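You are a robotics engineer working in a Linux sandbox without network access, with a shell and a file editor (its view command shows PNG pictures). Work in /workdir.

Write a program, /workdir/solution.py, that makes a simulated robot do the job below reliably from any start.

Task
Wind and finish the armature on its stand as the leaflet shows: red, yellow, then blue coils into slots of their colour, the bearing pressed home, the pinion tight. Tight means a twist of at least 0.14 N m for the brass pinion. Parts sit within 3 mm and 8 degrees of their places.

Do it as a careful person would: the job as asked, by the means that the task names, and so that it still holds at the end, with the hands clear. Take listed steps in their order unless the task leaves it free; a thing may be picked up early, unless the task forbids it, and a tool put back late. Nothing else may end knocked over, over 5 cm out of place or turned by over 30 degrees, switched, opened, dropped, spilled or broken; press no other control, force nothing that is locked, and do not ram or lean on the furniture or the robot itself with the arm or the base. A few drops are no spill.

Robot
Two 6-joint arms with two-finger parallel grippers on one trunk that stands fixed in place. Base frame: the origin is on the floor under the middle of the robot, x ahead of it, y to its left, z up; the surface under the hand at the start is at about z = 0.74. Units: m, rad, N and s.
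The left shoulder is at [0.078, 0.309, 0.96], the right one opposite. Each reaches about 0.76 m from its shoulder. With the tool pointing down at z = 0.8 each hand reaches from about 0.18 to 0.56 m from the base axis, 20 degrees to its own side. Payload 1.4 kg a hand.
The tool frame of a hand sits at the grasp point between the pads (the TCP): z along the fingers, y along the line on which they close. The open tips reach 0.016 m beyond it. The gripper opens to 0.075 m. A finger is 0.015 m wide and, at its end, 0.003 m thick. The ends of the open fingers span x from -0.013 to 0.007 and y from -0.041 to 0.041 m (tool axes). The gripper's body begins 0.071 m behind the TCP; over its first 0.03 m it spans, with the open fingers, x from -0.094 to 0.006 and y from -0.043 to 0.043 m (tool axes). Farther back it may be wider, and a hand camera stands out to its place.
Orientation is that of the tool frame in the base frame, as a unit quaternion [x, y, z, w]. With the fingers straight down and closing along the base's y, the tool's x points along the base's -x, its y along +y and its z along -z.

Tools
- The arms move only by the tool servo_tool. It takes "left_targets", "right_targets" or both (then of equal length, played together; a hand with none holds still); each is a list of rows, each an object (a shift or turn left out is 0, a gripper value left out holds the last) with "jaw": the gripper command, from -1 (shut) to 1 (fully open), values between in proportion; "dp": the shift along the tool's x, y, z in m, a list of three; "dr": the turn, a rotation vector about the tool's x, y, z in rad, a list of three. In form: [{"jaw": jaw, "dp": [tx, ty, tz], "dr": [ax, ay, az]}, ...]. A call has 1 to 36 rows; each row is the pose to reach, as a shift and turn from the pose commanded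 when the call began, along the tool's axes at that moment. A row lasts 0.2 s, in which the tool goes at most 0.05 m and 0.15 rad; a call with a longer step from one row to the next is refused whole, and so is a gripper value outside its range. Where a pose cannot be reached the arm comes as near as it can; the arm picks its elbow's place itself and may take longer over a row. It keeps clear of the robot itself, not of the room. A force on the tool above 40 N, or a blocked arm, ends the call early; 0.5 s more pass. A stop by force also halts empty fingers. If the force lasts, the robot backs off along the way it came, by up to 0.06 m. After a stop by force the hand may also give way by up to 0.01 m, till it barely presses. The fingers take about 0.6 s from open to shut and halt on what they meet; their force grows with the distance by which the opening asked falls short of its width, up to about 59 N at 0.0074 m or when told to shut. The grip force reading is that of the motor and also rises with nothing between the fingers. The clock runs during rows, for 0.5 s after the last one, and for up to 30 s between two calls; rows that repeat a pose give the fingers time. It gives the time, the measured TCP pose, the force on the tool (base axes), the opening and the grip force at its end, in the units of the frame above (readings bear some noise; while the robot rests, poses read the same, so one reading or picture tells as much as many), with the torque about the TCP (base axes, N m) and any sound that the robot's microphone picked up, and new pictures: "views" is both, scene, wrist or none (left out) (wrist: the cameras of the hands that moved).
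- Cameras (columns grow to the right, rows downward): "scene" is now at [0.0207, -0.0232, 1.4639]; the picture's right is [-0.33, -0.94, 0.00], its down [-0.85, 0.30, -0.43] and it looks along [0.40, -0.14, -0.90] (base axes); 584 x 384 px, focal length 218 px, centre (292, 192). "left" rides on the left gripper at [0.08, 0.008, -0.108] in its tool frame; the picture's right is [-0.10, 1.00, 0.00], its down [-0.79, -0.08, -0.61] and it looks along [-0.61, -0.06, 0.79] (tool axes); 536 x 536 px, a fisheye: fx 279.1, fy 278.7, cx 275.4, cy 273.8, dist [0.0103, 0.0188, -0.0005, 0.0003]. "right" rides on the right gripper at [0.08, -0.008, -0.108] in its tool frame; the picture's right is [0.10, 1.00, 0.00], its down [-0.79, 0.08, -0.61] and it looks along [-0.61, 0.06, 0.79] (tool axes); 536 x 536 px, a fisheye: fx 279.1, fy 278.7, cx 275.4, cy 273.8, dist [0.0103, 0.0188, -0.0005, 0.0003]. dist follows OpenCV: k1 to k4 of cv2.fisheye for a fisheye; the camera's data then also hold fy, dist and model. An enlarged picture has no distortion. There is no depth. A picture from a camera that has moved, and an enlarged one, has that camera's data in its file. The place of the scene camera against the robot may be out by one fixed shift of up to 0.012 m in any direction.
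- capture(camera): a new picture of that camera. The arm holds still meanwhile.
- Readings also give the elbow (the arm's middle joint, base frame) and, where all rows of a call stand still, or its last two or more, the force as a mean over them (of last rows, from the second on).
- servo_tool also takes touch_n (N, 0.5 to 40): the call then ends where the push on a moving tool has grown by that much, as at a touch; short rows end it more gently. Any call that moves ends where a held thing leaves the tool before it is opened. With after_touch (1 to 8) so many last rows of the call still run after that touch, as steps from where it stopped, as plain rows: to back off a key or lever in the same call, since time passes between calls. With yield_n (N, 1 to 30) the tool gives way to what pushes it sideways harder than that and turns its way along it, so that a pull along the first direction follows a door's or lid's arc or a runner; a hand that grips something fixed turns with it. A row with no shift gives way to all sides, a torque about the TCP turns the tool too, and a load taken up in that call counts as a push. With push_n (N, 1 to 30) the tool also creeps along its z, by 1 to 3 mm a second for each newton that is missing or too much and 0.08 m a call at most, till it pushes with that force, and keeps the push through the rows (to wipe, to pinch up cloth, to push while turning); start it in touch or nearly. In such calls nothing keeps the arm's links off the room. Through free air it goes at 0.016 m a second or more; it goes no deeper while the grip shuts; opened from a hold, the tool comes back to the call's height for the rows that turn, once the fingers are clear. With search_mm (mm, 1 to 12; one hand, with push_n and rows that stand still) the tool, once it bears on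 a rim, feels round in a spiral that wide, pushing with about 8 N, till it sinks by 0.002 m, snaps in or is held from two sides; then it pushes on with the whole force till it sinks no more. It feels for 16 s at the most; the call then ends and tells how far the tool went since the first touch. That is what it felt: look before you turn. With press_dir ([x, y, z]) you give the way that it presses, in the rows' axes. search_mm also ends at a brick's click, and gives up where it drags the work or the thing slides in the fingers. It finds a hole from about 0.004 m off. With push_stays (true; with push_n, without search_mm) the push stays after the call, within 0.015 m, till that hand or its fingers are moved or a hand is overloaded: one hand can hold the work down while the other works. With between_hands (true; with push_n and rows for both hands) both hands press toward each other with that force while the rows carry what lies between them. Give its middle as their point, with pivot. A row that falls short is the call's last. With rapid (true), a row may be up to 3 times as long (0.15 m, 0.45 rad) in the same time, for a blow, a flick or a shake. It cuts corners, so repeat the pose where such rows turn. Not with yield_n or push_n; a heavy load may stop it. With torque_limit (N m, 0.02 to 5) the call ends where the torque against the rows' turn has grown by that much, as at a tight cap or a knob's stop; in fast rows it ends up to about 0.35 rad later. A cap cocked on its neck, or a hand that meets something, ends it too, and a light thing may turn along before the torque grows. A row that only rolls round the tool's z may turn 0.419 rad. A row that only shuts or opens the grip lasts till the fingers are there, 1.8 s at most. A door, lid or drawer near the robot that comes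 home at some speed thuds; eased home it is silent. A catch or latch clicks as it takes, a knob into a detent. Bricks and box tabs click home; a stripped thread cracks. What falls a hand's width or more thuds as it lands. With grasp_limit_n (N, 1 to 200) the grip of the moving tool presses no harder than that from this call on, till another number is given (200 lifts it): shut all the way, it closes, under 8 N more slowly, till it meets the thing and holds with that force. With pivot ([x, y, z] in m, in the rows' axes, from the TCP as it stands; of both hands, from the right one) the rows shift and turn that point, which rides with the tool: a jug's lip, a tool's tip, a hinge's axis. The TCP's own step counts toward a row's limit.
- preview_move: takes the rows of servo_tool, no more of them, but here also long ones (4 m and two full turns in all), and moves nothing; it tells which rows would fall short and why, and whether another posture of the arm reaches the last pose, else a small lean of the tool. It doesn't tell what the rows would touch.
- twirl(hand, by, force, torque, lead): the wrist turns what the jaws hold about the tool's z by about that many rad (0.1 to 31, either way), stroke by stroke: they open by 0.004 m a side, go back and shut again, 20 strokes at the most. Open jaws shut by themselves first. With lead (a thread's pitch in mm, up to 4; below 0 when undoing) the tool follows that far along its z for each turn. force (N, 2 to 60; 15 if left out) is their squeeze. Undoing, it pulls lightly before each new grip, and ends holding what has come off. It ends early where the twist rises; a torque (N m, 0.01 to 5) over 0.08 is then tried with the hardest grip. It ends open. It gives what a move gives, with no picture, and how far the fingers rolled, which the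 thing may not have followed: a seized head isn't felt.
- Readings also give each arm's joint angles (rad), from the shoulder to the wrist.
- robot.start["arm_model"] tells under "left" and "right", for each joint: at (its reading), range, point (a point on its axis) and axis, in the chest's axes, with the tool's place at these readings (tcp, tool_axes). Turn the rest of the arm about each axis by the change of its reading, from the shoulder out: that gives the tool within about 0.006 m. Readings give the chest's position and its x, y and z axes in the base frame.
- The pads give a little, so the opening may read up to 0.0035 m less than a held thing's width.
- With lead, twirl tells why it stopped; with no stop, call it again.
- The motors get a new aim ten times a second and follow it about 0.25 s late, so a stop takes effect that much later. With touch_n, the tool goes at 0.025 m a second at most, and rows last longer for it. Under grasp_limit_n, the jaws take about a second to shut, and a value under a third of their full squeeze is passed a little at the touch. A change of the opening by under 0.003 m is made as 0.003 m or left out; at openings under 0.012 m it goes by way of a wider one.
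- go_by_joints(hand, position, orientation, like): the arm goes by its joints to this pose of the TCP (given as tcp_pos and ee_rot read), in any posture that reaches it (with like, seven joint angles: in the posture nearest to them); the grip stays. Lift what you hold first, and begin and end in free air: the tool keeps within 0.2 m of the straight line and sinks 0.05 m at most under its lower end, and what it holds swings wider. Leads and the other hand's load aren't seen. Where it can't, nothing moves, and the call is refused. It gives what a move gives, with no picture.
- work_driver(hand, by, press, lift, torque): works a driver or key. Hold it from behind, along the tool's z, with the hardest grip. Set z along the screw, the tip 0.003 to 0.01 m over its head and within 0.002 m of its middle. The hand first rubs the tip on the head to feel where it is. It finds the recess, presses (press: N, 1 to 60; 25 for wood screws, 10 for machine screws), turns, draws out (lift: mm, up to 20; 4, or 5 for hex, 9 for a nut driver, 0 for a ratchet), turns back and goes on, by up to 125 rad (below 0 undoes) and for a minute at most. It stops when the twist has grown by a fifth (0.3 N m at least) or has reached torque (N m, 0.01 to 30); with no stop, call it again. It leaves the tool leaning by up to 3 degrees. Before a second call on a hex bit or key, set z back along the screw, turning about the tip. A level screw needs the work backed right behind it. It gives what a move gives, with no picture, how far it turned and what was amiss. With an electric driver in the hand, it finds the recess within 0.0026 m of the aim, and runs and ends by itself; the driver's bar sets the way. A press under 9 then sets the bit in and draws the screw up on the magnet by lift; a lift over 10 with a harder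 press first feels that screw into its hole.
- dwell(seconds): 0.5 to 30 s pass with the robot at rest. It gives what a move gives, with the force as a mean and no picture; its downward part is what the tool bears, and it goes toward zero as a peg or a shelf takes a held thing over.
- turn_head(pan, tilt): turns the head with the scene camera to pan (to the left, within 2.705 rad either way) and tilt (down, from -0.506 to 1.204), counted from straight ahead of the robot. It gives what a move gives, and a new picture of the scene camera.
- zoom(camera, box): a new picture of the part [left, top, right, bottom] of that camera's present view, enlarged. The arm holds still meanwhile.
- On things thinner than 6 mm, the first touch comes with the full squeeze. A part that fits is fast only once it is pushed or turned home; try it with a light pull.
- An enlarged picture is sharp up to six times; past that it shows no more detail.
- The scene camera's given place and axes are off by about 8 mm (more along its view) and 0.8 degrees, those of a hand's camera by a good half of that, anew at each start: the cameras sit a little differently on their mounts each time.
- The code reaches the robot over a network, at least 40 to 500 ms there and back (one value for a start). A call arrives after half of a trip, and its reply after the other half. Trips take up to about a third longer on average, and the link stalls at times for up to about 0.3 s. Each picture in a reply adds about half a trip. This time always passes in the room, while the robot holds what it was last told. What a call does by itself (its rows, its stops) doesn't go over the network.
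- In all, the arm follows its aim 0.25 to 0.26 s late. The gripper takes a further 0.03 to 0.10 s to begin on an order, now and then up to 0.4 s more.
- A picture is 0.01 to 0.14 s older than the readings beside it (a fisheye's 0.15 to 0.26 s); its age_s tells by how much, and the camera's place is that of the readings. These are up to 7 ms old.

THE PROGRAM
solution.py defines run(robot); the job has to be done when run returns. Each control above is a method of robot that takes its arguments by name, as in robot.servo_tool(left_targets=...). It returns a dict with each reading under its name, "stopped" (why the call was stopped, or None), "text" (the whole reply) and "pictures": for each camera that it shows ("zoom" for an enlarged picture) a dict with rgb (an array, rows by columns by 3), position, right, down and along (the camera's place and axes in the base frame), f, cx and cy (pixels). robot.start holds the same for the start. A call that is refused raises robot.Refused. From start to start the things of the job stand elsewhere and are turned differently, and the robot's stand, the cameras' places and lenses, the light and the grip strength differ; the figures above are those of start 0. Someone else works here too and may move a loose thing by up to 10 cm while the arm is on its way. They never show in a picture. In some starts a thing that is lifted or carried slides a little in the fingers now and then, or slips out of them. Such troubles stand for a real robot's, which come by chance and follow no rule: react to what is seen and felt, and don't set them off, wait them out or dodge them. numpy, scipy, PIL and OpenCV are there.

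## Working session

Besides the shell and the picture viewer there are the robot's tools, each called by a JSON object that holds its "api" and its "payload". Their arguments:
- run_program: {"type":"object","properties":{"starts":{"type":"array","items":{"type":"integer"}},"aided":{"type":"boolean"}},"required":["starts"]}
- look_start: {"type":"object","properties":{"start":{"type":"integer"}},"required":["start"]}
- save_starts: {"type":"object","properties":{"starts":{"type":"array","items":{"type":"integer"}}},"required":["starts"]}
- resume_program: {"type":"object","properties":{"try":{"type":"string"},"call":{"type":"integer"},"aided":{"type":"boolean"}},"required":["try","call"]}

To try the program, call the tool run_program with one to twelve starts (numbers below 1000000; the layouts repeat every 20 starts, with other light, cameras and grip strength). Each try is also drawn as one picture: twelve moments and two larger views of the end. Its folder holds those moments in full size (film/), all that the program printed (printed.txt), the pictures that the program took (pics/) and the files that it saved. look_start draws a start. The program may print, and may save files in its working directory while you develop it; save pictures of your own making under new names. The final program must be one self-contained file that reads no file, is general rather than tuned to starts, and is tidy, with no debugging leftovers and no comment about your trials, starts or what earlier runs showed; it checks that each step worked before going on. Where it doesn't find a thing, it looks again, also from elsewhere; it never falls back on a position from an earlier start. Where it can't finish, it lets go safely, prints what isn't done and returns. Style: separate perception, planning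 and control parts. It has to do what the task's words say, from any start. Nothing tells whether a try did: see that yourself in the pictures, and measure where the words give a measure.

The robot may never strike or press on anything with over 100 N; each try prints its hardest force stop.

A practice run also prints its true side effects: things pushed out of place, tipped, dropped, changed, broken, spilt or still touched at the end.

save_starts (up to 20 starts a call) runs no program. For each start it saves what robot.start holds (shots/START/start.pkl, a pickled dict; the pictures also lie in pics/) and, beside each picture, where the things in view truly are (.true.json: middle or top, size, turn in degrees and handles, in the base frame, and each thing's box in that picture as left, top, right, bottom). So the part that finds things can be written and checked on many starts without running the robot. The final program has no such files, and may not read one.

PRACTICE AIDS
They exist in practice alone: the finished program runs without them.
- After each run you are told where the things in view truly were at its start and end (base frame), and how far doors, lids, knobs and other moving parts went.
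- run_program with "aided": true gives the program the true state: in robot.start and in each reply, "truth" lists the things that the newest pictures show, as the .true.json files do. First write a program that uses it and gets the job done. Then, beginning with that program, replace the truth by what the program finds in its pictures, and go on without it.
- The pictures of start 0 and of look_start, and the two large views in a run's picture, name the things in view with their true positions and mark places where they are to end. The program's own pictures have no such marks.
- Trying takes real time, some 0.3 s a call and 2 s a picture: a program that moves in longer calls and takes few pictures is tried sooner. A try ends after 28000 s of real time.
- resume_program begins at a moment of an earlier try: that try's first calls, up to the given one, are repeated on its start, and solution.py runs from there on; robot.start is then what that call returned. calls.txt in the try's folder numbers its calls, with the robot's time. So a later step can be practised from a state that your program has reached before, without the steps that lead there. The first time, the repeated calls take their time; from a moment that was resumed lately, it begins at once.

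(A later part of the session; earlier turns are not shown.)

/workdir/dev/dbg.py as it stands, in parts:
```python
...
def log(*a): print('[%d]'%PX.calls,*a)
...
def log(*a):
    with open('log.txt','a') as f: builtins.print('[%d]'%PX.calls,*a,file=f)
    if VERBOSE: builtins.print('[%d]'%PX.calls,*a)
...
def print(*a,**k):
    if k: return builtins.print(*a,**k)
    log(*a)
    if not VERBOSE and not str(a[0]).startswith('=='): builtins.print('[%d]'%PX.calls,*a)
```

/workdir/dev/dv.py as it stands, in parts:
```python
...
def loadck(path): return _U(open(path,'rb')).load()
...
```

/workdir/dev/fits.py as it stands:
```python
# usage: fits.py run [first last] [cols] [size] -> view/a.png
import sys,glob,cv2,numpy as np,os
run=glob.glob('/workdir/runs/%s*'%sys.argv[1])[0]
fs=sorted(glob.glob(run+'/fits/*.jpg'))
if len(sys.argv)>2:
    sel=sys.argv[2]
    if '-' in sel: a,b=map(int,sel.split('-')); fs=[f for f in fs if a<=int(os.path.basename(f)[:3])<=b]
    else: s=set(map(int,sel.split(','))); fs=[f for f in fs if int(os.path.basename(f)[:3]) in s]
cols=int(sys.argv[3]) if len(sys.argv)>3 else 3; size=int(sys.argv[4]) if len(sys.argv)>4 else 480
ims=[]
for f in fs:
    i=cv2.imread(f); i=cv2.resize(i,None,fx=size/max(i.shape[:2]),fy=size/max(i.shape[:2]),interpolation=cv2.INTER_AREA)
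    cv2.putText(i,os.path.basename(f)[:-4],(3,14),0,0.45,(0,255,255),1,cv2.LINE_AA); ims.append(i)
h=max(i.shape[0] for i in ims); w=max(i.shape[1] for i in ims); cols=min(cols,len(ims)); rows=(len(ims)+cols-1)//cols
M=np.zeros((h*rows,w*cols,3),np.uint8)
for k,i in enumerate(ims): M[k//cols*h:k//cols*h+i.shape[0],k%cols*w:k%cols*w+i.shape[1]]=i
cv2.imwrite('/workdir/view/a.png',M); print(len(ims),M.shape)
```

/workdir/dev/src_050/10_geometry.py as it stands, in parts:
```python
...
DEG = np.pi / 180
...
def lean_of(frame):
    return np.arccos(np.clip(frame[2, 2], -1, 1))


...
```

{"api": "run_program", "payload": {"starts": [40,41,52,54,55,56,57,58,59,60,61,62]}}

```text
start 40: the program ran to its end; ended at 968 s after 506 calls; force stops 0; side effects: none; picture: runs/054_start40/film.png
truly, at the start (base frame, m): unwound core middle [0.53, -0.26, 0.828], turned -70.0 degrees; red sleeved coil middle [0.495, 0.038, 0.768], turned 0.0 degrees; red sleeved coil middle [0.495, 0.08, 0.768], turned 0.0 degrees; yellow sleeved coil middle [0.495, 0.122, 0.772], turned 0.0 degrees; yellow sleeved coil middle [0.495, 0.164, 0.772], turned 0.0 degrees; blue sleeved coil middle [0.495, 0.206, 0.776], turned 0.0 degrees; blue sleeved coil middle [0.495, 0.248, 0.776], turned 0.0 degrees; binding band middle [0.587, -0.377, 0.746], turned -82.0 degrees; shaft collar middle [0.541, -0.127, 0.744], turned -74.0 degrees; cooling fan middle [0.365, -0.255, 0.745], turned -73.0 degrees; ball bearing middle [0.405, -0.44, 0.744], turned -118.0 degrees; brass pinion middle [0.394, -0.352, 0.749], turned -117.0 degrees
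truly, at the end (base frame, m): unwound core middle [0.458, -0.103, 0.833], turned -90.0 degrees; red sleeved coil middle [0.45, -0.103, 0.835], turned 89.0 degrees; red sleeved coil middle [0.466, -0.103, 0.834], turned -90.0 degrees; yellow sleeved coil middle [0.463, -0.096, 0.838], turned -30.0 degrees; yellow sleeved coil middle [0.454, -0.11, 0.838], turned 150.0 degrees; blue sleeved coil middle [0.455, -0.097, 0.843], turned 30.0 degrees; blue sleeved coil middle [0.462, -0.11, 0.842], turned -150.0 degrees; binding band middle [0.46, -0.104, 0.852], turned -47.0 degrees; shaft collar middle [0.46, -0.104, 0.879], turned -63.0 degrees; cooling fan middle [0.365, -0.255, 0.745], turned -73.0 degrees; ball bearing middle [0.405, -0.44, 0.744], turned -118.0 degrees; brass pinion middle [0.394, -0.352, 0.749], turned -117.0 degrees
[281] trying again: the collar is not seen where it should be
[360] trying again: the armature leans in its stand
[398] trying again: the armature leans in its stand
[430] trying again: the armature leans in its stand
[462] trying again: the armature leans in its stand
[495] trying again: the armature leans in its stand
[506] stopped, since it went amiss too often; not done: the collar, the fan, the bearing, the pinion

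start 41: the program ran to its end; ended at 941 s after 510 calls; force stops 0; side effects: none; picture: runs/054_start41/film.png
truly, at the start (base frame, m): unwound core middle [0.53, -0.26, 0.828], turned -70.0 degrees; red sleeved coil middle [0.495, 0.038, 0.768], turned 0.0 degrees; red sleeved coil middle [0.495, 0.08, 0.768], turned 0.0 degrees; yellow sleeved coil middle [0.495, 0.122, 0.772], turned 0.0 degrees; yellow sleeved coil middle [0.495, 0.164, 0.772], turned 0.0 degrees; blue sleeved coil middle [0.495, 0.206, 0.776], turned 0.0 degrees; blue sleeved coil middle [0.495, 0.248, 0.776], turned 0.0 degrees; binding band middle [0.519, -0.423, 0.746], turned -88.0 degrees; shaft collar middle [0.339, -0.116, 0.744], turned -93.0 degrees; cooling fan middle [0.434, -0.284, 0.745], turned -73.0 degrees; ball bearing middle [0.455, -0.437, 0.744], turned -68.0 degrees; brass pinion middle [0.386, -0.361, 0.749], turned -103.0 degrees; leaflet middle [0.711, -0.161, 0.873], turned -90.0 degrees
truly, at the end (base frame, m): unwound core middle [0.455, -0.1, 0.833], turned -92.0 degrees; red sleeved coil middle [0.447, -0.099, 0.834], turned 88.0 degrees; red sleeved coil middle [0.464, -0.1, 0.834], turned -92.0 degrees; yellow sleeved coil middle [0.46, -0.093, 0.838], turned -32.0 degrees; yellow sleeved coil middle [0.451, -0.107, 0.838], turned 147.0 degrees; blue sleeved coil middle [0.451, -0.092, 0.842], turned 28.0 degrees; blue sleeved coil middle [0.459, -0.107, 0.842], turned -152.0 degrees; binding band middle [0.456, -0.1, 0.852], turned -49.0 degrees; shaft collar middle [0.455, -0.1, 0.879], turned -102.0 degrees; cooling fan middle [0.456, -0.1, 0.887], turned -52.0 degrees; ball bearing middle [0.456, -0.1, 0.897], turned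 -25.0 degrees; brass pinion middle [0.456, -0.1, 0.91], turned -67.0 degrees
[378]    [378] heard snap

start 52: the program ran to its end; ended at 1395 s after 667 calls; force stops 0; side effects: none; picture: runs/054_start52/film.png
truly, at the start (base frame, m): unwound core middle [0.53, -0.26, 0.828], turned -70.0 degrees; red sleeved coil middle [0.495, 0.038, 0.768], turned 0.0 degrees; red sleeved coil middle [0.495, 0.08, 0.768], turned 0.0 degrees; yellow sleeved coil middle [0.495, 0.122, 0.772], turned 0.0 degrees; yellow sleeved coil middle [0.495, 0.164, 0.772], turned 0.0 degrees; blue sleeved coil middle [0.495, 0.206, 0.776], turned 0.0 degrees; blue sleeved coil middle [0.495, 0.248, 0.776], turned 0.0 degrees; binding band middle [0.516, -0.43, 0.746], turned -85.0 degrees; shaft collar middle [0.553, -0.149, 0.744], turned -63.0 degrees; cooling fan middle [0.374, -0.207, 0.745], turned -99.0 degrees; ball bearing middle [0.447, -0.406, 0.744], turned -114.0 degrees; brass pinion middle [0.597, -0.431, 0.749], turned -122.0 degrees
truly, at the end (base frame, m): unwound core middle [0.454, -0.1, 0.833], turned -92.0 degrees; red sleeved coil middle [0.446, -0.1, 0.834], turned 88.0 degrees; red sleeved coil middle [0.463, -0.101, 0.834], turned -92.0 degrees; yellow sleeved coil middle [0.458, -0.094, 0.838], turned -32.0 degrees; yellow sleeved coil middle [0.45, -0.108, 0.838], turned 147.0 degrees; binding band middle [0.455, -0.1, 0.852], turned -47.0 degrees; shaft collar middle [0.454, -0.1, 0.879], turned -58.0 degrees; cooling fan middle [0.453, -0.1, 0.887], turned -93.0 degrees; ball bearing middle [0.453, -0.1, 0.897], turned -76.0 degrees; brass pinion middle [0.453, -0.1, 0.91], turned -86.0 degrees
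[505]    [505] heard snap

start 54: the program ran to its end; ended at 243 s after 132 calls; force stops 0; side effects: none; picture: runs/054_start54/film.png
truly, at the start (base frame, m): unwound core middle [0.53, -0.26, 0.828], turned -70.0 degrees; red sleeved coil middle [0.495, 0.038, 0.768], turned 0.0 degrees; red sleeved coil middle [0.495, 0.08, 0.768], turned 0.0 degrees; yellow sleeved coil middle [0.495, 0.122, 0.772], turned 0.0 degrees; yellow sleeved coil middle [0.495, 0.164, 0.772], turned 0.0 degrees; blue sleeved coil middle [0.495, 0.206, 0.776], turned 0.0 degrees; blue sleeved coil middle [0.495, 0.248, 0.776], turned 0.0 degrees; binding band middle [0.593, -0.359, 0.746], turned -102.0 degrees; shaft collar middle [0.363, -0.149, 0.744], turned -115.0 degrees; cooling fan middle [0.436, -0.306, 0.745], turned -73.0 degrees; ball bearing middle [0.483, -0.426, 0.744], turned -80.0 degrees; brass pinion middle [0.409, -0.406, 0.749], turned -129.0 degrees
truly, at the end (base frame, m): unwound core middle [0.457, -0.098, 0.833], turned -90.0 degrees; red sleeved coil middle [0.466, -0.098, 0.834], turned -90.0 degrees; red sleeved coil middle [0.482, 0.076, 0.766], turned -10.0 degrees; yellow sleeved coil middle [0.495, 0.122, 0.772], turned 0.0 degrees; yellow sleeved coil middle [0.495, 0.164, 0.772], turned 0.0 degrees; blue sleeved coil middle [0.495, 0.203, 0.776], turned 0.0 degrees; blue sleeved coil middle [0.495, 0.248, 0.776], turned 0.0 degrees; binding band middle [0.593, -0.359, 0.746], turned -102.0 degrees; shaft collar middle [0.363, -0.149, 0.744], turned -115.0 degrees; cooling fan middle [0.436, -0.306, 0.745], turned -73.0 degrees; ball bearing middle [0.483, -0.426, 0.744], turned -80.0 degrees; brass pinion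 middle [0.409, -0.406, 0.749], turned -129.0 degrees
[107] trying again: the left hand does not come to rest where it should
[111]    [111] STOPPED stopped in row 10 (left hand): the held thing left the tool; the commanded pose is now the measured one
[128] stopped, since a red coil is missing; not done: the red coils, the yellow coils, the blue coils, the band, the collar, the fan, the bearing, the pinion

start 55: the program ran to its end; ended at 955 s after 495 calls; force stops 0; side effects: none; picture: runs/054_start55/film.png
truly, at the start (base frame, m): unwound core middle [0.53, -0.26, 0.828], turned -70.0 degrees; red sleeved coil middle [0.495, 0.038, 0.768], turned 0.0 degrees; red sleeved coil middle [0.495, 0.08, 0.768], turned 0.0 degrees; yellow sleeved coil middle [0.495, 0.122, 0.772], turned 0.0 degrees; yellow sleeved coil middle [0.495, 0.164, 0.772], turned 0.0 degrees; blue sleeved coil middle [0.495, 0.206, 0.776], turned 0.0 degrees; blue sleeved coil middle [0.495, 0.248, 0.776], turned 0.0 degrees; binding band middle [0.548, -0.35, 0.746], turned -78.0 degrees; shaft collar middle [0.565, -0.102, 0.744], turned -111.0 degrees; cooling fan middle [0.457, -0.36, 0.745], turned -130.0 degrees; ball bearing middle [0.339, -0.413, 0.744], turned -106.0 degrees; brass pinion middle [0.518, -0.46, 0.749], turned -73.0 degrees
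truly, at the end (base frame, m): unwound core middle [0.454, -0.096, 0.833], turned -91.0 degrees; red sleeved coil middle [0.446, -0.097, 0.834], turned 89.0 degrees; red sleeved coil middle [0.462, -0.097, 0.834], turned -90.0 degrees; yellow sleeved coil middle [0.458, -0.089, 0.838], turned -31.0 degrees; binding band middle [0.453, -0.097, 0.852], turned -45.0 degrees; shaft collar middle [0.453, -0.093, 0.879], turned -110.0 degrees; cooling fan middle [0.457, -0.36, 0.745], turned -130.0 degrees; ball bearing middle [0.339, -0.413, 0.744], turned -106.0 degrees; brass pinion middle [0.518, -0.46, 0.749], turned -73.0 degrees
[110] trying again: the right arm cannot reach [0.53 0.07 0.81]
[395] trying again: the armature leans in its stand
[409] trying again: the collar is not between the fingers
[428] trying again: the collar is not between the fingers
[446] trying again: the collar is not between the fingers
[467] trying again: the collar is not between the fingers
[486] trying again: the collar is not seen in the fingers
[495] stopped, since it went amiss too often; not done: the collar, the fan, the bearing, the pinion

start 56: the program ran to its end; ended at 1058 s after 508 calls; force stops 0; side effects: none; picture: runs/054_start56/film.png
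truly, at the start (base frame, m): unwound core middle [0.53, -0.26, 0.828], turned -70.0 degrees; red sleeved coil middle [0.495, 0.038, 0.768], turned 0.0 degrees; red sleeved coil middle [0.495, 0.08, 0.768], turned 0.0 degrees; yellow sleeved coil middle [0.495, 0.122, 0.772], turned 0.0 degrees; yellow sleeved coil middle [0.495, 0.164, 0.772], turned 0.0 degrees; blue sleeved coil middle [0.495, 0.206, 0.776], turned 0.0 degrees; blue sleeved coil middle [0.495, 0.248, 0.776], turned 0.0 degrees; binding band middle [0.466, -0.391, 0.746], turned -114.0 degrees; shaft collar middle [0.304, -0.098, 0.744], turned -90.0 degrees; cooling fan middle [0.453, -0.28, 0.745], turned -94.0 degrees; ball bearing middle [0.378, -0.274, 0.744], turned -100.0 degrees; brass pinion middle [0.389, -0.401, 0.749], turned -57.0 degrees
truly, at the end (base frame, m): unwound core middle [0.455, -0.1, 0.833], turned -92.0 degrees; red sleeved coil middle [0.447, -0.099, 0.834], turned 88.0 degrees; red sleeved coil middle [0.463, -0.1, 0.834], turned -92.0 degrees; yellow sleeved coil middle [0.46, -0.093, 0.838], turned -32.0 degrees; yellow sleeved coil middle [0.45, -0.107, 0.838], turned 148.0 degrees; blue sleeved coil middle [0.451, -0.092, 0.842], turned 28.0 degrees; binding band middle [0.456, -0.099, 0.852], turned -78.0 degrees; shaft collar middle [0.454, -0.1, 0.879], turned -104.0 degrees; cooling fan middle [0.454, -0.1, 0.887], turned -73.0 degrees; ball bearing middle [0.454, -0.1, 0.897], turned -80.0 degrees; brass pinion middle [0.454, -0.1, 0.91], turned -16.0 degrees
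[370]    [370] heard snap

start 57: the program ran to its end; ended at 1200 s after 577 calls; force stops 0; side effects: none; picture: runs/054_start57/film.png
truly, at the start (base frame, m): unwound core middle [0.53, -0.26, 0.828], turned -70.0 degrees; red sleeved coil middle [0.495, 0.038, 0.768], turned 0.0 degrees; red sleeved coil middle [0.495, 0.08, 0.768], turned 0.0 degrees; yellow sleeved coil middle [0.495, 0.122, 0.772], turned 0.0 degrees; yellow sleeved coil middle [0.495, 0.164, 0.772], turned 0.0 degrees; blue sleeved coil middle [0.495, 0.206, 0.776], turned 0.0 degrees; blue sleeved coil middle [0.495, 0.248, 0.776], turned 0.0 degrees; binding band middle [0.529, -0.4, 0.746], turned -119.0 degrees; shaft collar middle [0.368, -0.095, 0.744], turned -111.0 degrees; cooling fan middle [0.344, -0.252, 0.745], turned -70.0 degrees; ball bearing middle [0.414, -0.389, 0.744], turned -79.0 degrees; brass pinion middle [0.402, -0.492, 0.749], turned -62.0 degrees; leaflet middle [0.716, -0.086, 0.873], turned -99.0 degrees
truly, at the end (base frame, m): unwound core middle [0.455, -0.1, 0.833], turned -92.0 degrees; red sleeved coil middle [0.463, -0.101, 0.834], turned -92.0 degrees; red sleeved coil middle [0.446, -0.099, 0.834], turned 88.0 degrees; yellow sleeved coil middle [0.459, -0.093, 0.838], turned -32.0 degrees; yellow sleeved coil middle [0.45, -0.107, 0.838], turned 148.0 degrees; blue sleeved coil middle [0.451, -0.092, 0.842], turned 28.0 degrees; binding band middle [0.455, -0.099, 0.852], turned -81.0 degrees; shaft collar middle [0.454, -0.1, 0.879], turned -165.0 degrees; cooling fan middle [0.454, -0.1, 0.887], turned -54.0 degrees; ball bearing middle [0.454, -0.1, 0.897], turned -37.0 degrees; brass pinion middle [0.454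, -0.1, 0.91], turned -6.0 degrees
[403]    [403] heard snap

start 58: the program ran to its end; ended at 972 s after 533 calls; force stops 0; side effects: none; picture: runs/054_start58/film.png
truly, at the start (base frame, m): unwound core middle [0.53, -0.26, 0.828], turned -70.0 degrees; red sleeved coil middle [0.495, 0.038, 0.768], turned 0.0 degrees; red sleeved coil middle [0.495, 0.08, 0.768], turned 0.0 degrees; yellow sleeved coil middle [0.495, 0.122, 0.772], turned 0.0 degrees; yellow sleeved coil middle [0.495, 0.164, 0.772], turned 0.0 degrees; blue sleeved coil middle [0.495, 0.206, 0.776], turned 0.0 degrees; blue sleeved coil middle [0.495, 0.248, 0.776], turned 0.0 degrees; binding band middle [0.633, -0.351, 0.746], turned -89.0 degrees; shaft collar middle [0.564, -0.177, 0.744], turned -97.0 degrees; cooling fan middle [0.367, -0.227, 0.745], turned -98.0 degrees; ball bearing middle [0.453, -0.413, 0.744], turned -63.0 degrees; brass pinion middle [0.392, -0.391, 0.749], turned -55.0 degrees
truly, at the end (base frame, m): unwound core middle [0.455, -0.1, 0.833], turned -92.0 degrees; red sleeved coil middle [0.446, -0.1, 0.834], turned 88.0 degrees; red sleeved coil middle [0.463, -0.1, 0.834], turned -92.0 degrees; yellow sleeved coil middle [0.459, -0.092, 0.838], turned -33.0 degrees; yellow sleeved coil middle [0.45, -0.106, 0.838], turned 148.0 degrees; blue sleeved coil middle [0.451, -0.092, 0.842], turned 28.0 degrees; binding band middle [0.455, -0.099, 0.852], turned -60.0 degrees; shaft collar middle [0.455, -0.1, 0.879], turned -87.0 degrees; cooling fan middle [0.454, -0.1, 0.887], turned -88.0 degrees; ball bearing middle [0.454, -0.1, 0.897], turned -23.0 degrees; brass pinion middle [0.454, -0.1, 0.91], turned -15.0 degrees
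[386]    [386] heard snap

start 59: the program ran to its end; ended at 1170 s after 579 calls; force stops 0; side effects: none; picture: runs/054_start59/film.png
truly, at the start (base frame, m): unwound core middle [0.53, -0.26, 0.828], turned -70.0 degrees; red sleeved coil middle [0.495, 0.038, 0.768], turned 0.0 degrees; red sleeved coil middle [0.495, 0.08, 0.768], turned 0.0 degrees; yellow sleeved coil middle [0.495, 0.122, 0.772], turned 0.0 degrees; yellow sleeved coil middle [0.495, 0.164, 0.772], turned 0.0 degrees; blue sleeved coil middle [0.495, 0.206, 0.776], turned 0.0 degrees; blue sleeved coil middle [0.495, 0.248, 0.776], turned 0.0 degrees; binding band middle [0.489, -0.416, 0.746], turned -91.0 degrees; shaft collar middle [0.562, -0.104, 0.744], turned -55.0 degrees; cooling fan middle [0.39, -0.322, 0.745], turned -115.0 degrees; ball bearing middle [0.423, -0.401, 0.744], turned -59.0 degrees; brass pinion middle [0.626, -0.37, 0.749], turned -78.0 degrees
truly, at the end (base frame, m): unwound core middle [0.455, -0.1, 0.833], turned -92.0 degrees; red sleeved coil middle [0.447, -0.099, 0.834], turned 88.0 degrees; red sleeved coil middle [0.463, -0.1, 0.834], turned -92.0 degrees; yellow sleeved coil middle [0.46, -0.093, 0.838], turned -32.0 degrees; yellow sleeved coil middle [0.451, -0.107, 0.838], turned 147.0 degrees; blue sleeved coil middle [0.451, -0.093, 0.842], turned 28.0 degrees; binding band middle [0.456, -0.1, 0.852], turned -52.0 degrees; shaft collar middle [0.456, -0.1, 0.879], turned -52.0 degrees; cooling fan middle [0.456, -0.1, 0.887], turned -87.0 degrees; ball bearing middle [0.455, -0.1, 0.897], turned -20.0 degrees; brass pinion middle [0.455, -0.1, 0.91], turned -47.0 degrees
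[403]    [403] heard snap

start 60: the program ran to its end; ended at 1226 s after 605 calls; force stops 0; side effects: none; picture: runs/054_start60/film.png
truly, at the start (base frame, m): unwound core middle [0.53, -0.26, 0.828], turned -70.0 degrees; red sleeved coil middle [0.495, 0.038, 0.768], turned 0.0 degrees; red sleeved coil middle [0.495, 0.08, 0.768], turned 0.0 degrees; yellow sleeved coil middle [0.495, 0.122, 0.772], turned 0.0 degrees; yellow sleeved coil middle [0.495, 0.164, 0.772], turned 0.0 degrees; blue sleeved coil middle [0.495, 0.206, 0.776], turned 0.0 degrees; blue sleeved coil middle [0.495, 0.248, 0.776], turned 0.0 degrees; binding band middle [0.587, -0.376, 0.746], turned -82.0 degrees; shaft collar middle [0.541, -0.127, 0.744], turned -74.0 degrees; cooling fan middle [0.365, -0.255, 0.745], turned -73.0 degrees; ball bearing middle [0.405, -0.44, 0.744], turned -118.0 degrees; brass pinion middle [0.394, -0.352, 0.749], turned -117.0 degrees
truly, at the end (base frame, m): unwound core middle [0.455, -0.1, 0.832], turned -92.0 degrees; red sleeved coil middle [0.447, -0.099, 0.834], turned 88.0 degrees; red sleeved coil middle [0.464, -0.1, 0.834], turned -92.0 degrees; yellow sleeved coil middle [0.459, -0.092, 0.838], turned -32.0 degrees; yellow sleeved coil middle [0.451, -0.107, 0.838], turned 147.0 degrees; blue sleeved coil middle [0.451, -0.092, 0.842], turned 28.0 degrees; blue sleeved coil middle [0.459, -0.107, 0.842], turned -152.0 degrees; binding band middle [0.455, -0.1, 0.852], turned -48.0 degrees; shaft collar middle [0.455, -0.1, 0.879], turned -115.0 degrees; cooling fan middle [0.455, -0.099, 0.887], turned -58.0 degrees; ball bearing middle [0.455, -0.1, 0.897], turned -69.0 degrees; brass pinion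 middle [0.455, -0.1, 0.91], turned -84.0 degrees
[433]    [433] heard snap

start 61: the program ran to its end; ended at 1044 s after 546 calls; force stops 0; side effects: none; picture: runs/054_start61/film.png
truly, at the start (base frame, m): unwound core middle [0.53, -0.26, 0.828], turned -70.0 degrees; red sleeved coil middle [0.495, 0.038, 0.768], turned 0.0 degrees; red sleeved coil middle [0.495, 0.08, 0.768], turned 0.0 degrees; yellow sleeved coil middle [0.495, 0.122, 0.772], turned 0.0 degrees; yellow sleeved coil middle [0.495, 0.164, 0.772], turned 0.0 degrees; blue sleeved coil middle [0.495, 0.206, 0.776], turned 0.0 degrees; blue sleeved coil middle [0.495, 0.248, 0.776], turned 0.0 degrees; binding band middle [0.519, -0.423, 0.746], turned -88.0 degrees; shaft collar middle [0.339, -0.116, 0.744], turned -93.0 degrees; cooling fan middle [0.434, -0.284, 0.745], turned -73.0 degrees; ball bearing middle [0.455, -0.437, 0.744], turned -68.0 degrees; brass pinion middle [0.386, -0.361, 0.749], turned -103.0 degrees; leaflet middle [0.711, -0.161, 0.873], turned -90.0 degrees
truly, at the end (base frame, m): unwound core middle [0.455, -0.1, 0.833], turned -92.0 degrees; red sleeved coil middle [0.463, -0.1, 0.834], turned -92.0 degrees; red sleeved coil middle [0.447, -0.099, 0.834], turned 88.0 degrees; yellow sleeved coil middle [0.459, -0.093, 0.838], turned -33.0 degrees; yellow sleeved coil middle [0.45, -0.107, 0.838], turned 148.0 degrees; blue sleeved coil middle [0.451, -0.092, 0.842], turned 28.0 degrees; blue sleeved coil middle [0.459, -0.107, 0.842], turned -153.0 degrees; binding band middle [0.456, -0.1, 0.852], turned -49.0 degrees; shaft collar middle [0.455, -0.1, 0.879], turned -103.0 degrees; cooling fan middle [0.454, -0.1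, 0.887], turned -52.0 degrees; ball bearing middle [0.455, -0.1, 0.897], turned -26.0 degrees; brass pinion middle [0.455, -0.1, 0.91], turned -66.0 degrees
[387]    [387] heard snap

start 62: the program ran to its end; ended at 1126 s after 509 calls; force stops 0; side effects: none; picture: runs/054_start62/film.png
truly, at the start (base frame, m): unwound core middle [0.53, -0.26, 0.828], turned -70.0 degrees; red sleeved coil middle [0.495, 0.038, 0.768], turned 0.0 degrees; red sleeved coil middle [0.495, 0.08, 0.768], turned 0.0 degrees; yellow sleeved coil middle [0.495, 0.122, 0.772], turned 0.0 degrees; yellow sleeved coil middle [0.495, 0.164, 0.772], turned 0.0 degrees; blue sleeved coil middle [0.495, 0.206, 0.776], turned 0.0 degrees; blue sleeved coil middle [0.495, 0.248, 0.776], turned 0.0 degrees; binding band middle [0.468, -0.395, 0.746], turned -109.0 degrees; shaft collar middle [0.317, -0.109, 0.744], turned -81.0 degrees; cooling fan middle [0.339, -0.215, 0.745], turned -113.0 degrees; ball bearing middle [0.368, -0.32, 0.744], turned -78.0 degrees; brass pinion middle [0.559, -0.455, 0.749], turned -74.0 degrees
truly, at the end (base frame, m): unwound core middle [0.455, -0.1, 0.833], turned -92.0 degrees; red sleeved coil middle [0.446, -0.099, 0.834], turned 88.0 degrees; red sleeved coil middle [0.463, -0.1, 0.834], turned -92.0 degrees; yellow sleeved coil middle [0.458, -0.093, 0.838], turned -33.0 degrees; yellow sleeved coil middle [0.45, -0.107, 0.838], turned 148.0 degrees; blue sleeved coil middle [0.45, -0.093, 0.842], turned 27.0 degrees; blue sleeved coil middle [0.458, -0.107, 0.842], turned -152.0 degrees; binding band middle [0.455, -0.1, 0.852], turned -71.0 degrees; shaft collar middle [0.454, -0.099, 0.879], turned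 -95.0 degrees; cooling fan middle [0.454, -0.1, 0.887], turned -107.0 degrees; ball bearing middle [0.454, -0.1, 0.897], turned -52.0 degrees; brass pinion middle [0.454, -0.1, 0.91], turned -29.0 degrees
[389]    [389] heard snap
```

```bash
cd /workdir; cat > dev/lean.py <<'E'
exec(open('/workdir/dev/dv.py').read())
import re
for pre in sys.argv[1:]:
  for d in sorted(glob.glob('/workdir/runs/%s*'%pre)):
    run=d.split('/')[-1]; marks=[(int(m[1]),m[2]) for l in open(d+'/log.txt') if (m:=re.match(r'\[(\d+)\] --- (.*)',l))]
    ck=[int(m[1]) for l in open(d+'/log.txt') if (m:=re.match(r'\[(\d+)\] == checkpoint mount',l))]
    if not ck: continue
    last=0; out=[]
    for p in sorted(glob.glob(d+'/fits/*_core.pkl')+glob.glob(d+'/fits/*_armature.pkl')):
        c=int(os.path.basename(p)[:3])
        if c<ck[0]-1: continue
        f=loadck(p)[-1]; l=lean_of(f)/DEG; state=l>2.0 if not last else l>1.2
        if state!=last: out.append('%s@%d(%s)'%('LEAN %.1f %s'%(l,np.round(f[:2,2]/DEG,1)) if state else 'ok',c,[m[1] for m in marks if m[0]<c][-1])); last=state
    if out: print(run,*out,sep='\n     ')
E
python3 dev/lean.py 044 045 046 051 054
```

```text
051_start41
     LEAN 3.0 [2.4 1.8]@130(yellow 2 0 right 44 -16.5)
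051_start52
     LEAN 2.9 [-2.2  1.9]@253(collar right 20 16 26)
     ok@458(collar right 20 16 26)
054_start40
     LEAN 3.0 [ 2.6 -1.4]@242(blue 2 0 left 40 -23.9)
054_start52
     LEAN 2.5 [-1.4  2. ]@255(collar right 20 16 25)
     ok@317(collar right 20 16 25)
054_start54
     LEAN 2.4 [-1.4  1.9]@90(red 1 0 left 40 -31.8)
     ok@92(red 1 0 left 40 -31.8)
     LEAN 2.6 [2.4 1. ]@98(red 1 0 left 40 -31.8)
054_start55
     LEAN 7.1 [ 7.  -0.6]@75(core right 30 10)
     ok@88(red 0 1 left 36 -12.9)
     LEAN 5.0 [ 4.4 -2.4]@143(red 1 0 right 28 -10.9)
     ok@298(band right 20 -7 28)
     LEAN 2.7 [ 1.3 -2.4]@301(band right 20 -7 28)
     ok@407(collar right 20 22 28)
054_start56
     LEAN 3.1 [-2.   2.3]@68(red 0 1 left 40 -39.5)
     ok@70(red 0 1 left 40 -39.5)
```

```bash
cd /workdir; f(){ awk -F'[][]' -v a=$2 -v b=$3 '$2+0>=a && $2+0<=b' runs/$1/log.txt | grep -v "found" | cut -c1-140; }; echo 40; f 054_start40 226 250 | grep -v "in hand"; f 054_start40 325 362| grep -v "in hand"; echo 54; f 054_start54 76 112| grep -v "in hand"; echo 55;  f 054_start55 52 150 | grep -v "in hand"
```

```text
40
[226]   at coil [ 1.1 -1.4  1.2] [-0.2  0.1 -0.2] dq [  3.6  -0.9 -18.2   9.9   2.5   4.2] F [-2.3 -0.6 -0.7] w 64.6
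[230]   coil in mouth [-0.6 -0.  32.2] [-1.8 -0.1 -1.3]
[232]   coil in mouth [ 0.  -1.4 20.2] [-0.   0.1  0.4]
[234]   coil in mouth [ 1.  -1.4  3.4] [-0.4 -0.2  1. ]
[240]   coil in mouth [-0.8 -0.3  4.6] [-0.3  0.7  1.1]
[242]   coil in mouth [ 0.   1.5 -1. ] [ 3.   2.  -1.6]
[244]   coil in mouth [ 0.3  1.6 14.7] [ 3.8  1.9 -1.6]
[246]   coil in mouth [ 0.6 -0.8  5.8] [ 0.3 -0.  -0.1]
[248]   coil in mouth [  0.4  -0.4 -16.2] [-0.  -0.3  0.8]
[250]   coil seated 0.35 [ 1.8 -0.7 -4.1] [ 1.3  0.8 -2.8]
[328]   on core [ 0.3  0.  50.9] tip 0.4 gap 3.9 miss [0.  0.4 0. ] lean [ 2.88 -1.97]
[331]   dipped [-0.2 -0.5 44.9] gap -2.1 lean [ 2.83 -1.96]
[335]   on shaft 0.55 [ 0.2 -0.2 28.5] core [ 3.3 -2.2  0.2] [ 1.9  2.8 -0.2]
[337]   on shaft 0.54 [ 0.2 -0.2 28.5] core [ 3.3 -2.2  0.2] [ 1.9  2.8 -0.2]
[342]   on shaft 0.41 [ 0.2  0.3 28.4] core [ 3.1 -1.8  0.3] [ 1.8  2.8 -0.1]
[349]   on shaft 0.40 [ 0.2  0.3 28.4] core [ 3.1 -1.8  0. ] [ 1.9  2.8 -0.2]
[354]   on shaft 0.40 [ 0.2  0.3 28.4] core [ 3.1 -1.6  0.1] [ 1.9  2.8 -0.2]
[360] trying again: the armature leans in its stand
54
[77]   coil seated 0.61 [-0.  -0.1 -0.1] [-1.   0.1  0.4]
[78] --- red 1 0 left 40 -31.8
[85]   at coil [-0.2  0.3 -0.7] [-0.2  0.2  0.1] dq [ 0.2 -1.6 -2.9 -2.1  1.   9.7] F [-1.5  0.   0.3] w 64.0
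[90]   coil in mouth [14.7 14.2 26. ] [ 2.6 -1.6 -0.2]
[92]   coil in mouth [-10.2  -6.8  33. ] [-1.2  1.6  0.1]
[94]   coil in mouth [-11.1  -8.5  29.6] [-4.1  3.5  0.1]
[96]   coil in mouth [-9.9 -8.  29.2] [-3.7  2.   0.3]
[98]   coil in mouth [-9.5 -8.5 29.2] [-4.3  1.6  0.6]
[100]   coil in mouth [-8.8 -8.  28.9] [-3.2  0.8 -0.1]
[102]   coil in mouth [-10.3  -7.7  29.4] [-2.5  3.2  0. ]
[104]   coil in mouth [-10.   -7.9  29.4] [-3.1  3.1  0.7]
[106]   coil in mouth [-9.4 -7.8 29.1] [-2.4  2.5 -0.1]
[107] trying again: the left hand does not come to rest where it should
[111]    [111] STOPPED stopped in row 10 (left hand): the held thing left the tool; the commanded pose is now the measured one
55
[57]   core over stand [-15.4   1.4  35.7] [-1.3 -5.9  0. ]
[64]   core over stand [-13.3   2.2  36.4] [-0.9 -6.5 -0. ]
[67]   core over stand [-11.5   2.5  17.2] [-0.7 -7.3  0.5]
[69]   core over stand [-11.4   2.4  17. ] [-0.7 -7.3  0.5]
[72]   core over stand [-8.6  1.1  7. ] [-0.7 -6.2  0.3]
[75]   core seated [12.6 -1.9 -3.2] [-0.3  0.5 -0. ]
[76] == checkpoint mount_core call 76
[76] --- red 0 1 left 36 -12.9
[83]   at coil [-0.1 -0.5 -0.1] [-0.2 -0.1 -0.3] dq [ 1.4 -2.1 -1.7 -1.6  1.2  1.6] F [-2.7  1.  -1.1] w 64.0
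[88]   coil in mouth [ 3.8  5.4 25.8] [ 0.9 -0.6 -0.5]
[90]   coil in mouth [ 1.1  2.6 16.5] [ 0.5 -0.3 -0.3]
[92]   coil in mouth [0.8 1.  1.6] [ 0.6 -0.4 -0. ]
[94]   coil in mouth [0.6 0.1 1.2] [-0.1 -0.2  0.1]
[96]   coil in mouth [2.1 2.7 0.5] [ 0.5 -0.5  0. ]
[98]   coil in mouth [0.  1.2 9.3] [ 0.5 -0.   0.1]
[100]   coil in mouth [ 0.  -0.3  4.7] [-0.2 -0.2 -0.2]
[102]   coil in mouth [ -0.6   1.1 -11.7] [ 0.3  1.  -0.4]
[104]   coil seated 0.91 [-0.5  0.2  0.1] [-1.5 -0.1 -0.6]
[105] --- red 1 0 right 28 -10.9
[110] trying again: the right arm cannot reach [0.53 0.07 0.81]
[126] --- red 1 0 right 28 -10.9
[133]   at coil [-2.5 -1.5 -2.2] [-0.6  0.8  0.1] dq [  2.4  11.5 -35.1  20.9   8.3   2.6] F [ 2.6  1.8 -0.5] w 64.0
[143]   coil in mouth [-14.8   2.7  27.3] [ 1.4 -1.9 -0.1]
[145]   coil in mouth [ 0.5 -0.5 21.7] [ 0.4 -0.6 -0.1]
[147]   coil in mouth [-0.9 -1.9  7.7] [ 0.1 -0.   0.2]
```

```bash
cd /workdir; f(){ awk -F'[][]' -v a=$2 -v b=$3 '$2+0>=a && $2+0<=b' runs/$1/log.txt | cut -c1-140; }; f 054_start55 0 57 | grep -v "in hand"; awk -F'[][]' '$2+0>=18 && $2+0<=42' runs/054_start55/fits/log.txt | cut -c1-150; python3 dev/fits.py 054_start55 19-42 4 420
```

```text
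[6]   found stand [472.6 -95.9 740. ] 0.84 0.90
[7]   found core [ 544.6 -255.   842. ] 0.70 0.85
[10]   found rack [512.  142.6 740. ] 0.56 0.81
[13]   found band [ 564.6 -345.4  740. ] 0.70 0.90
[14]   found collar [581.5 -98.7 740. ] 0.96 0.97
[15]   found fan [ 473.  -354.6  740. ] 0.95 1.00
[16]   found bearing [ 355.3 -406.3  740. ] 0.88 0.82
[17]   found pinion [ 533.3 -454.2  740. ] 0.86 0.85
[20]   calibrate left stand [-20.4 -24.1  15.4] [-5.  -1.1 -0.2]
[22]   calibrate left rack [-6.   4.5 -3.1] [-0.   0.5 -0.3]
[26]   calibrate right stand [ -8.7  -3.8 -16.7] [ -1.7 -13.2  -0.5]
[28]   calibrate right core [10.1 16.8 -1.4] [ 5.4 12.1  0.9]
[28] == checkpoint prepare call 28
[28] --- core right 30 10
[38]   core over stand [-14.5   6.6  30.4] [-1.7 -4.8  0.9]
[41]   core over stand [-17.7  -0.3  44.2] [-1.7 -4.8  0.1]
[44]   core over stand [-18.2  -0.2  32.6] [-1.2 -5.3 -0.1]
[47]   core over stand [-14.5   1.9  35.4] [-0.9 -6.1  0. ]
[57]   core over stand [-15.4   1.4  35.7] [-1.3 -5.9  0. ]
  File "solution.py", line 2038, in run
    job.persist(steps[0][1])
    ~~~~~~~~~~~^^^^^^^^^^^^^
  File "solution.py", line 2124, in _p
    r=_persist(s,step); n=getattr(step,'args',None); n=(n[0] if isinstance(n[0],str) else n[0].name) if n else step.__name__
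  File "solution.py", line 1643, in persist
    raise Unfinished("it went amiss too often")
<run_path>.Unfinished: it went amiss too often

[20] stand share 0.89 off [-20.4 -24.1  15.4] [-5.  -1.1 -0.2] doubt [0.1 0.2 0.2] [0.1 0.2 0.1]
[20] stand share 0.89 off [-0. -0. -0.] [-0. -0. -0.] doubt [0.1 0.2 0.2] [0.1 0.2 0.1]
[22] rack share 0.73 off [-6.   4.5 -3.1] [-0.   0.5 -0.3] doubt [0.2 0.2 0.2] [0.2 0.2 0.2]
[22] rack share 0.73 off [ 0.  0. -0.] [0. 0. 0.] doubt [0.2 0.2 0.2] [0.2 0.2 0.2]
[26] stand share 0.13 off [-11.   -3.1 -22.9] [ 1.7 -2.4 -0.3] doubt [0.5 0.1 0.7] [0.6 0.6 0.3]
[26] stand share 0.40 off [ 0.1 -1.1 -0.1] [-1.8  0.2 -1.1] doubt [0.2 0.1 0.4] [0.4 0.4 0.2]
[26] stand share 0.41 off [ 0.1 -0.1 -0.1] [ 0.  -0.1  0. ] doubt [0.2 0.1 0.4] [0.4 0.4 0.2]
[26] stand share 0.40 off [ 5.2  2.8 -8.2] [ 0.  -0.1  0. ] doubt [0.2 0.1 0.4] [0.4 0.4 0.2]
[26] stand share 0.30 off [ 7.2 -3.1 -5.8] [-2.8 -1.8 -2.3] doubt [0.7 0.2 0.8] [0.5 0.4 0.3]
[28] core share 0.98 off [10.1 16.8 -1.4] [ 5.4 12.   0.9] doubt [0.1 0.  0.1] [0.1 0.1 0.1]
[28] core share 0.98 off [ 0.  0. -0.] [0. 0. 0.] doubt [0.1 0.  0.1] [0.1 0.1 0.1]
[30] core share 0.11 off [2.9 2.7 4.8] [2.4 0.2 1.4] doubt [0.2 0.1 0.3] [0.3 0.5 0.2]
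[30] core share 0.99 off [ 5.2  1.4 13.7] [ 3.1  6.1 -0.4] doubt [0.1 0.  0.1] [0.1 0.1 0. ]
[32] core share 0.99 off [ 1.4 -0.4  4.3] [ 0.2 -0.  -0.4] doubt [0.1 0.  0.1] [0.1 0.1 0. ]
[37] stand share 0.71 off [-6.6 -5.6 17.7] [ 0.9  6.5 -0.5] doubt [0.1 0.1 0.2] [0.2 0.2 0.1]
[38] core share 0.95 off [-0.8 -0.1  0.6] [-0.4 -0.4  0.2] doubt [0.1 0.  0.1] [0.1 0.1 0.1]
[40] stand share 0.76 off [-1.9  0.7 -0.2] [ 0.2  0.1 -0. ] doubt [0.1 0.1 0.2] [0.1 0.2 0.1]
[41] core share 0.95 off [ 0.  0. -0.] [ 0. -0. -0.] doubt [0.1 0.  0.1] [0.1 0.1 0.1]
10 (1260, 1680, 3)
```

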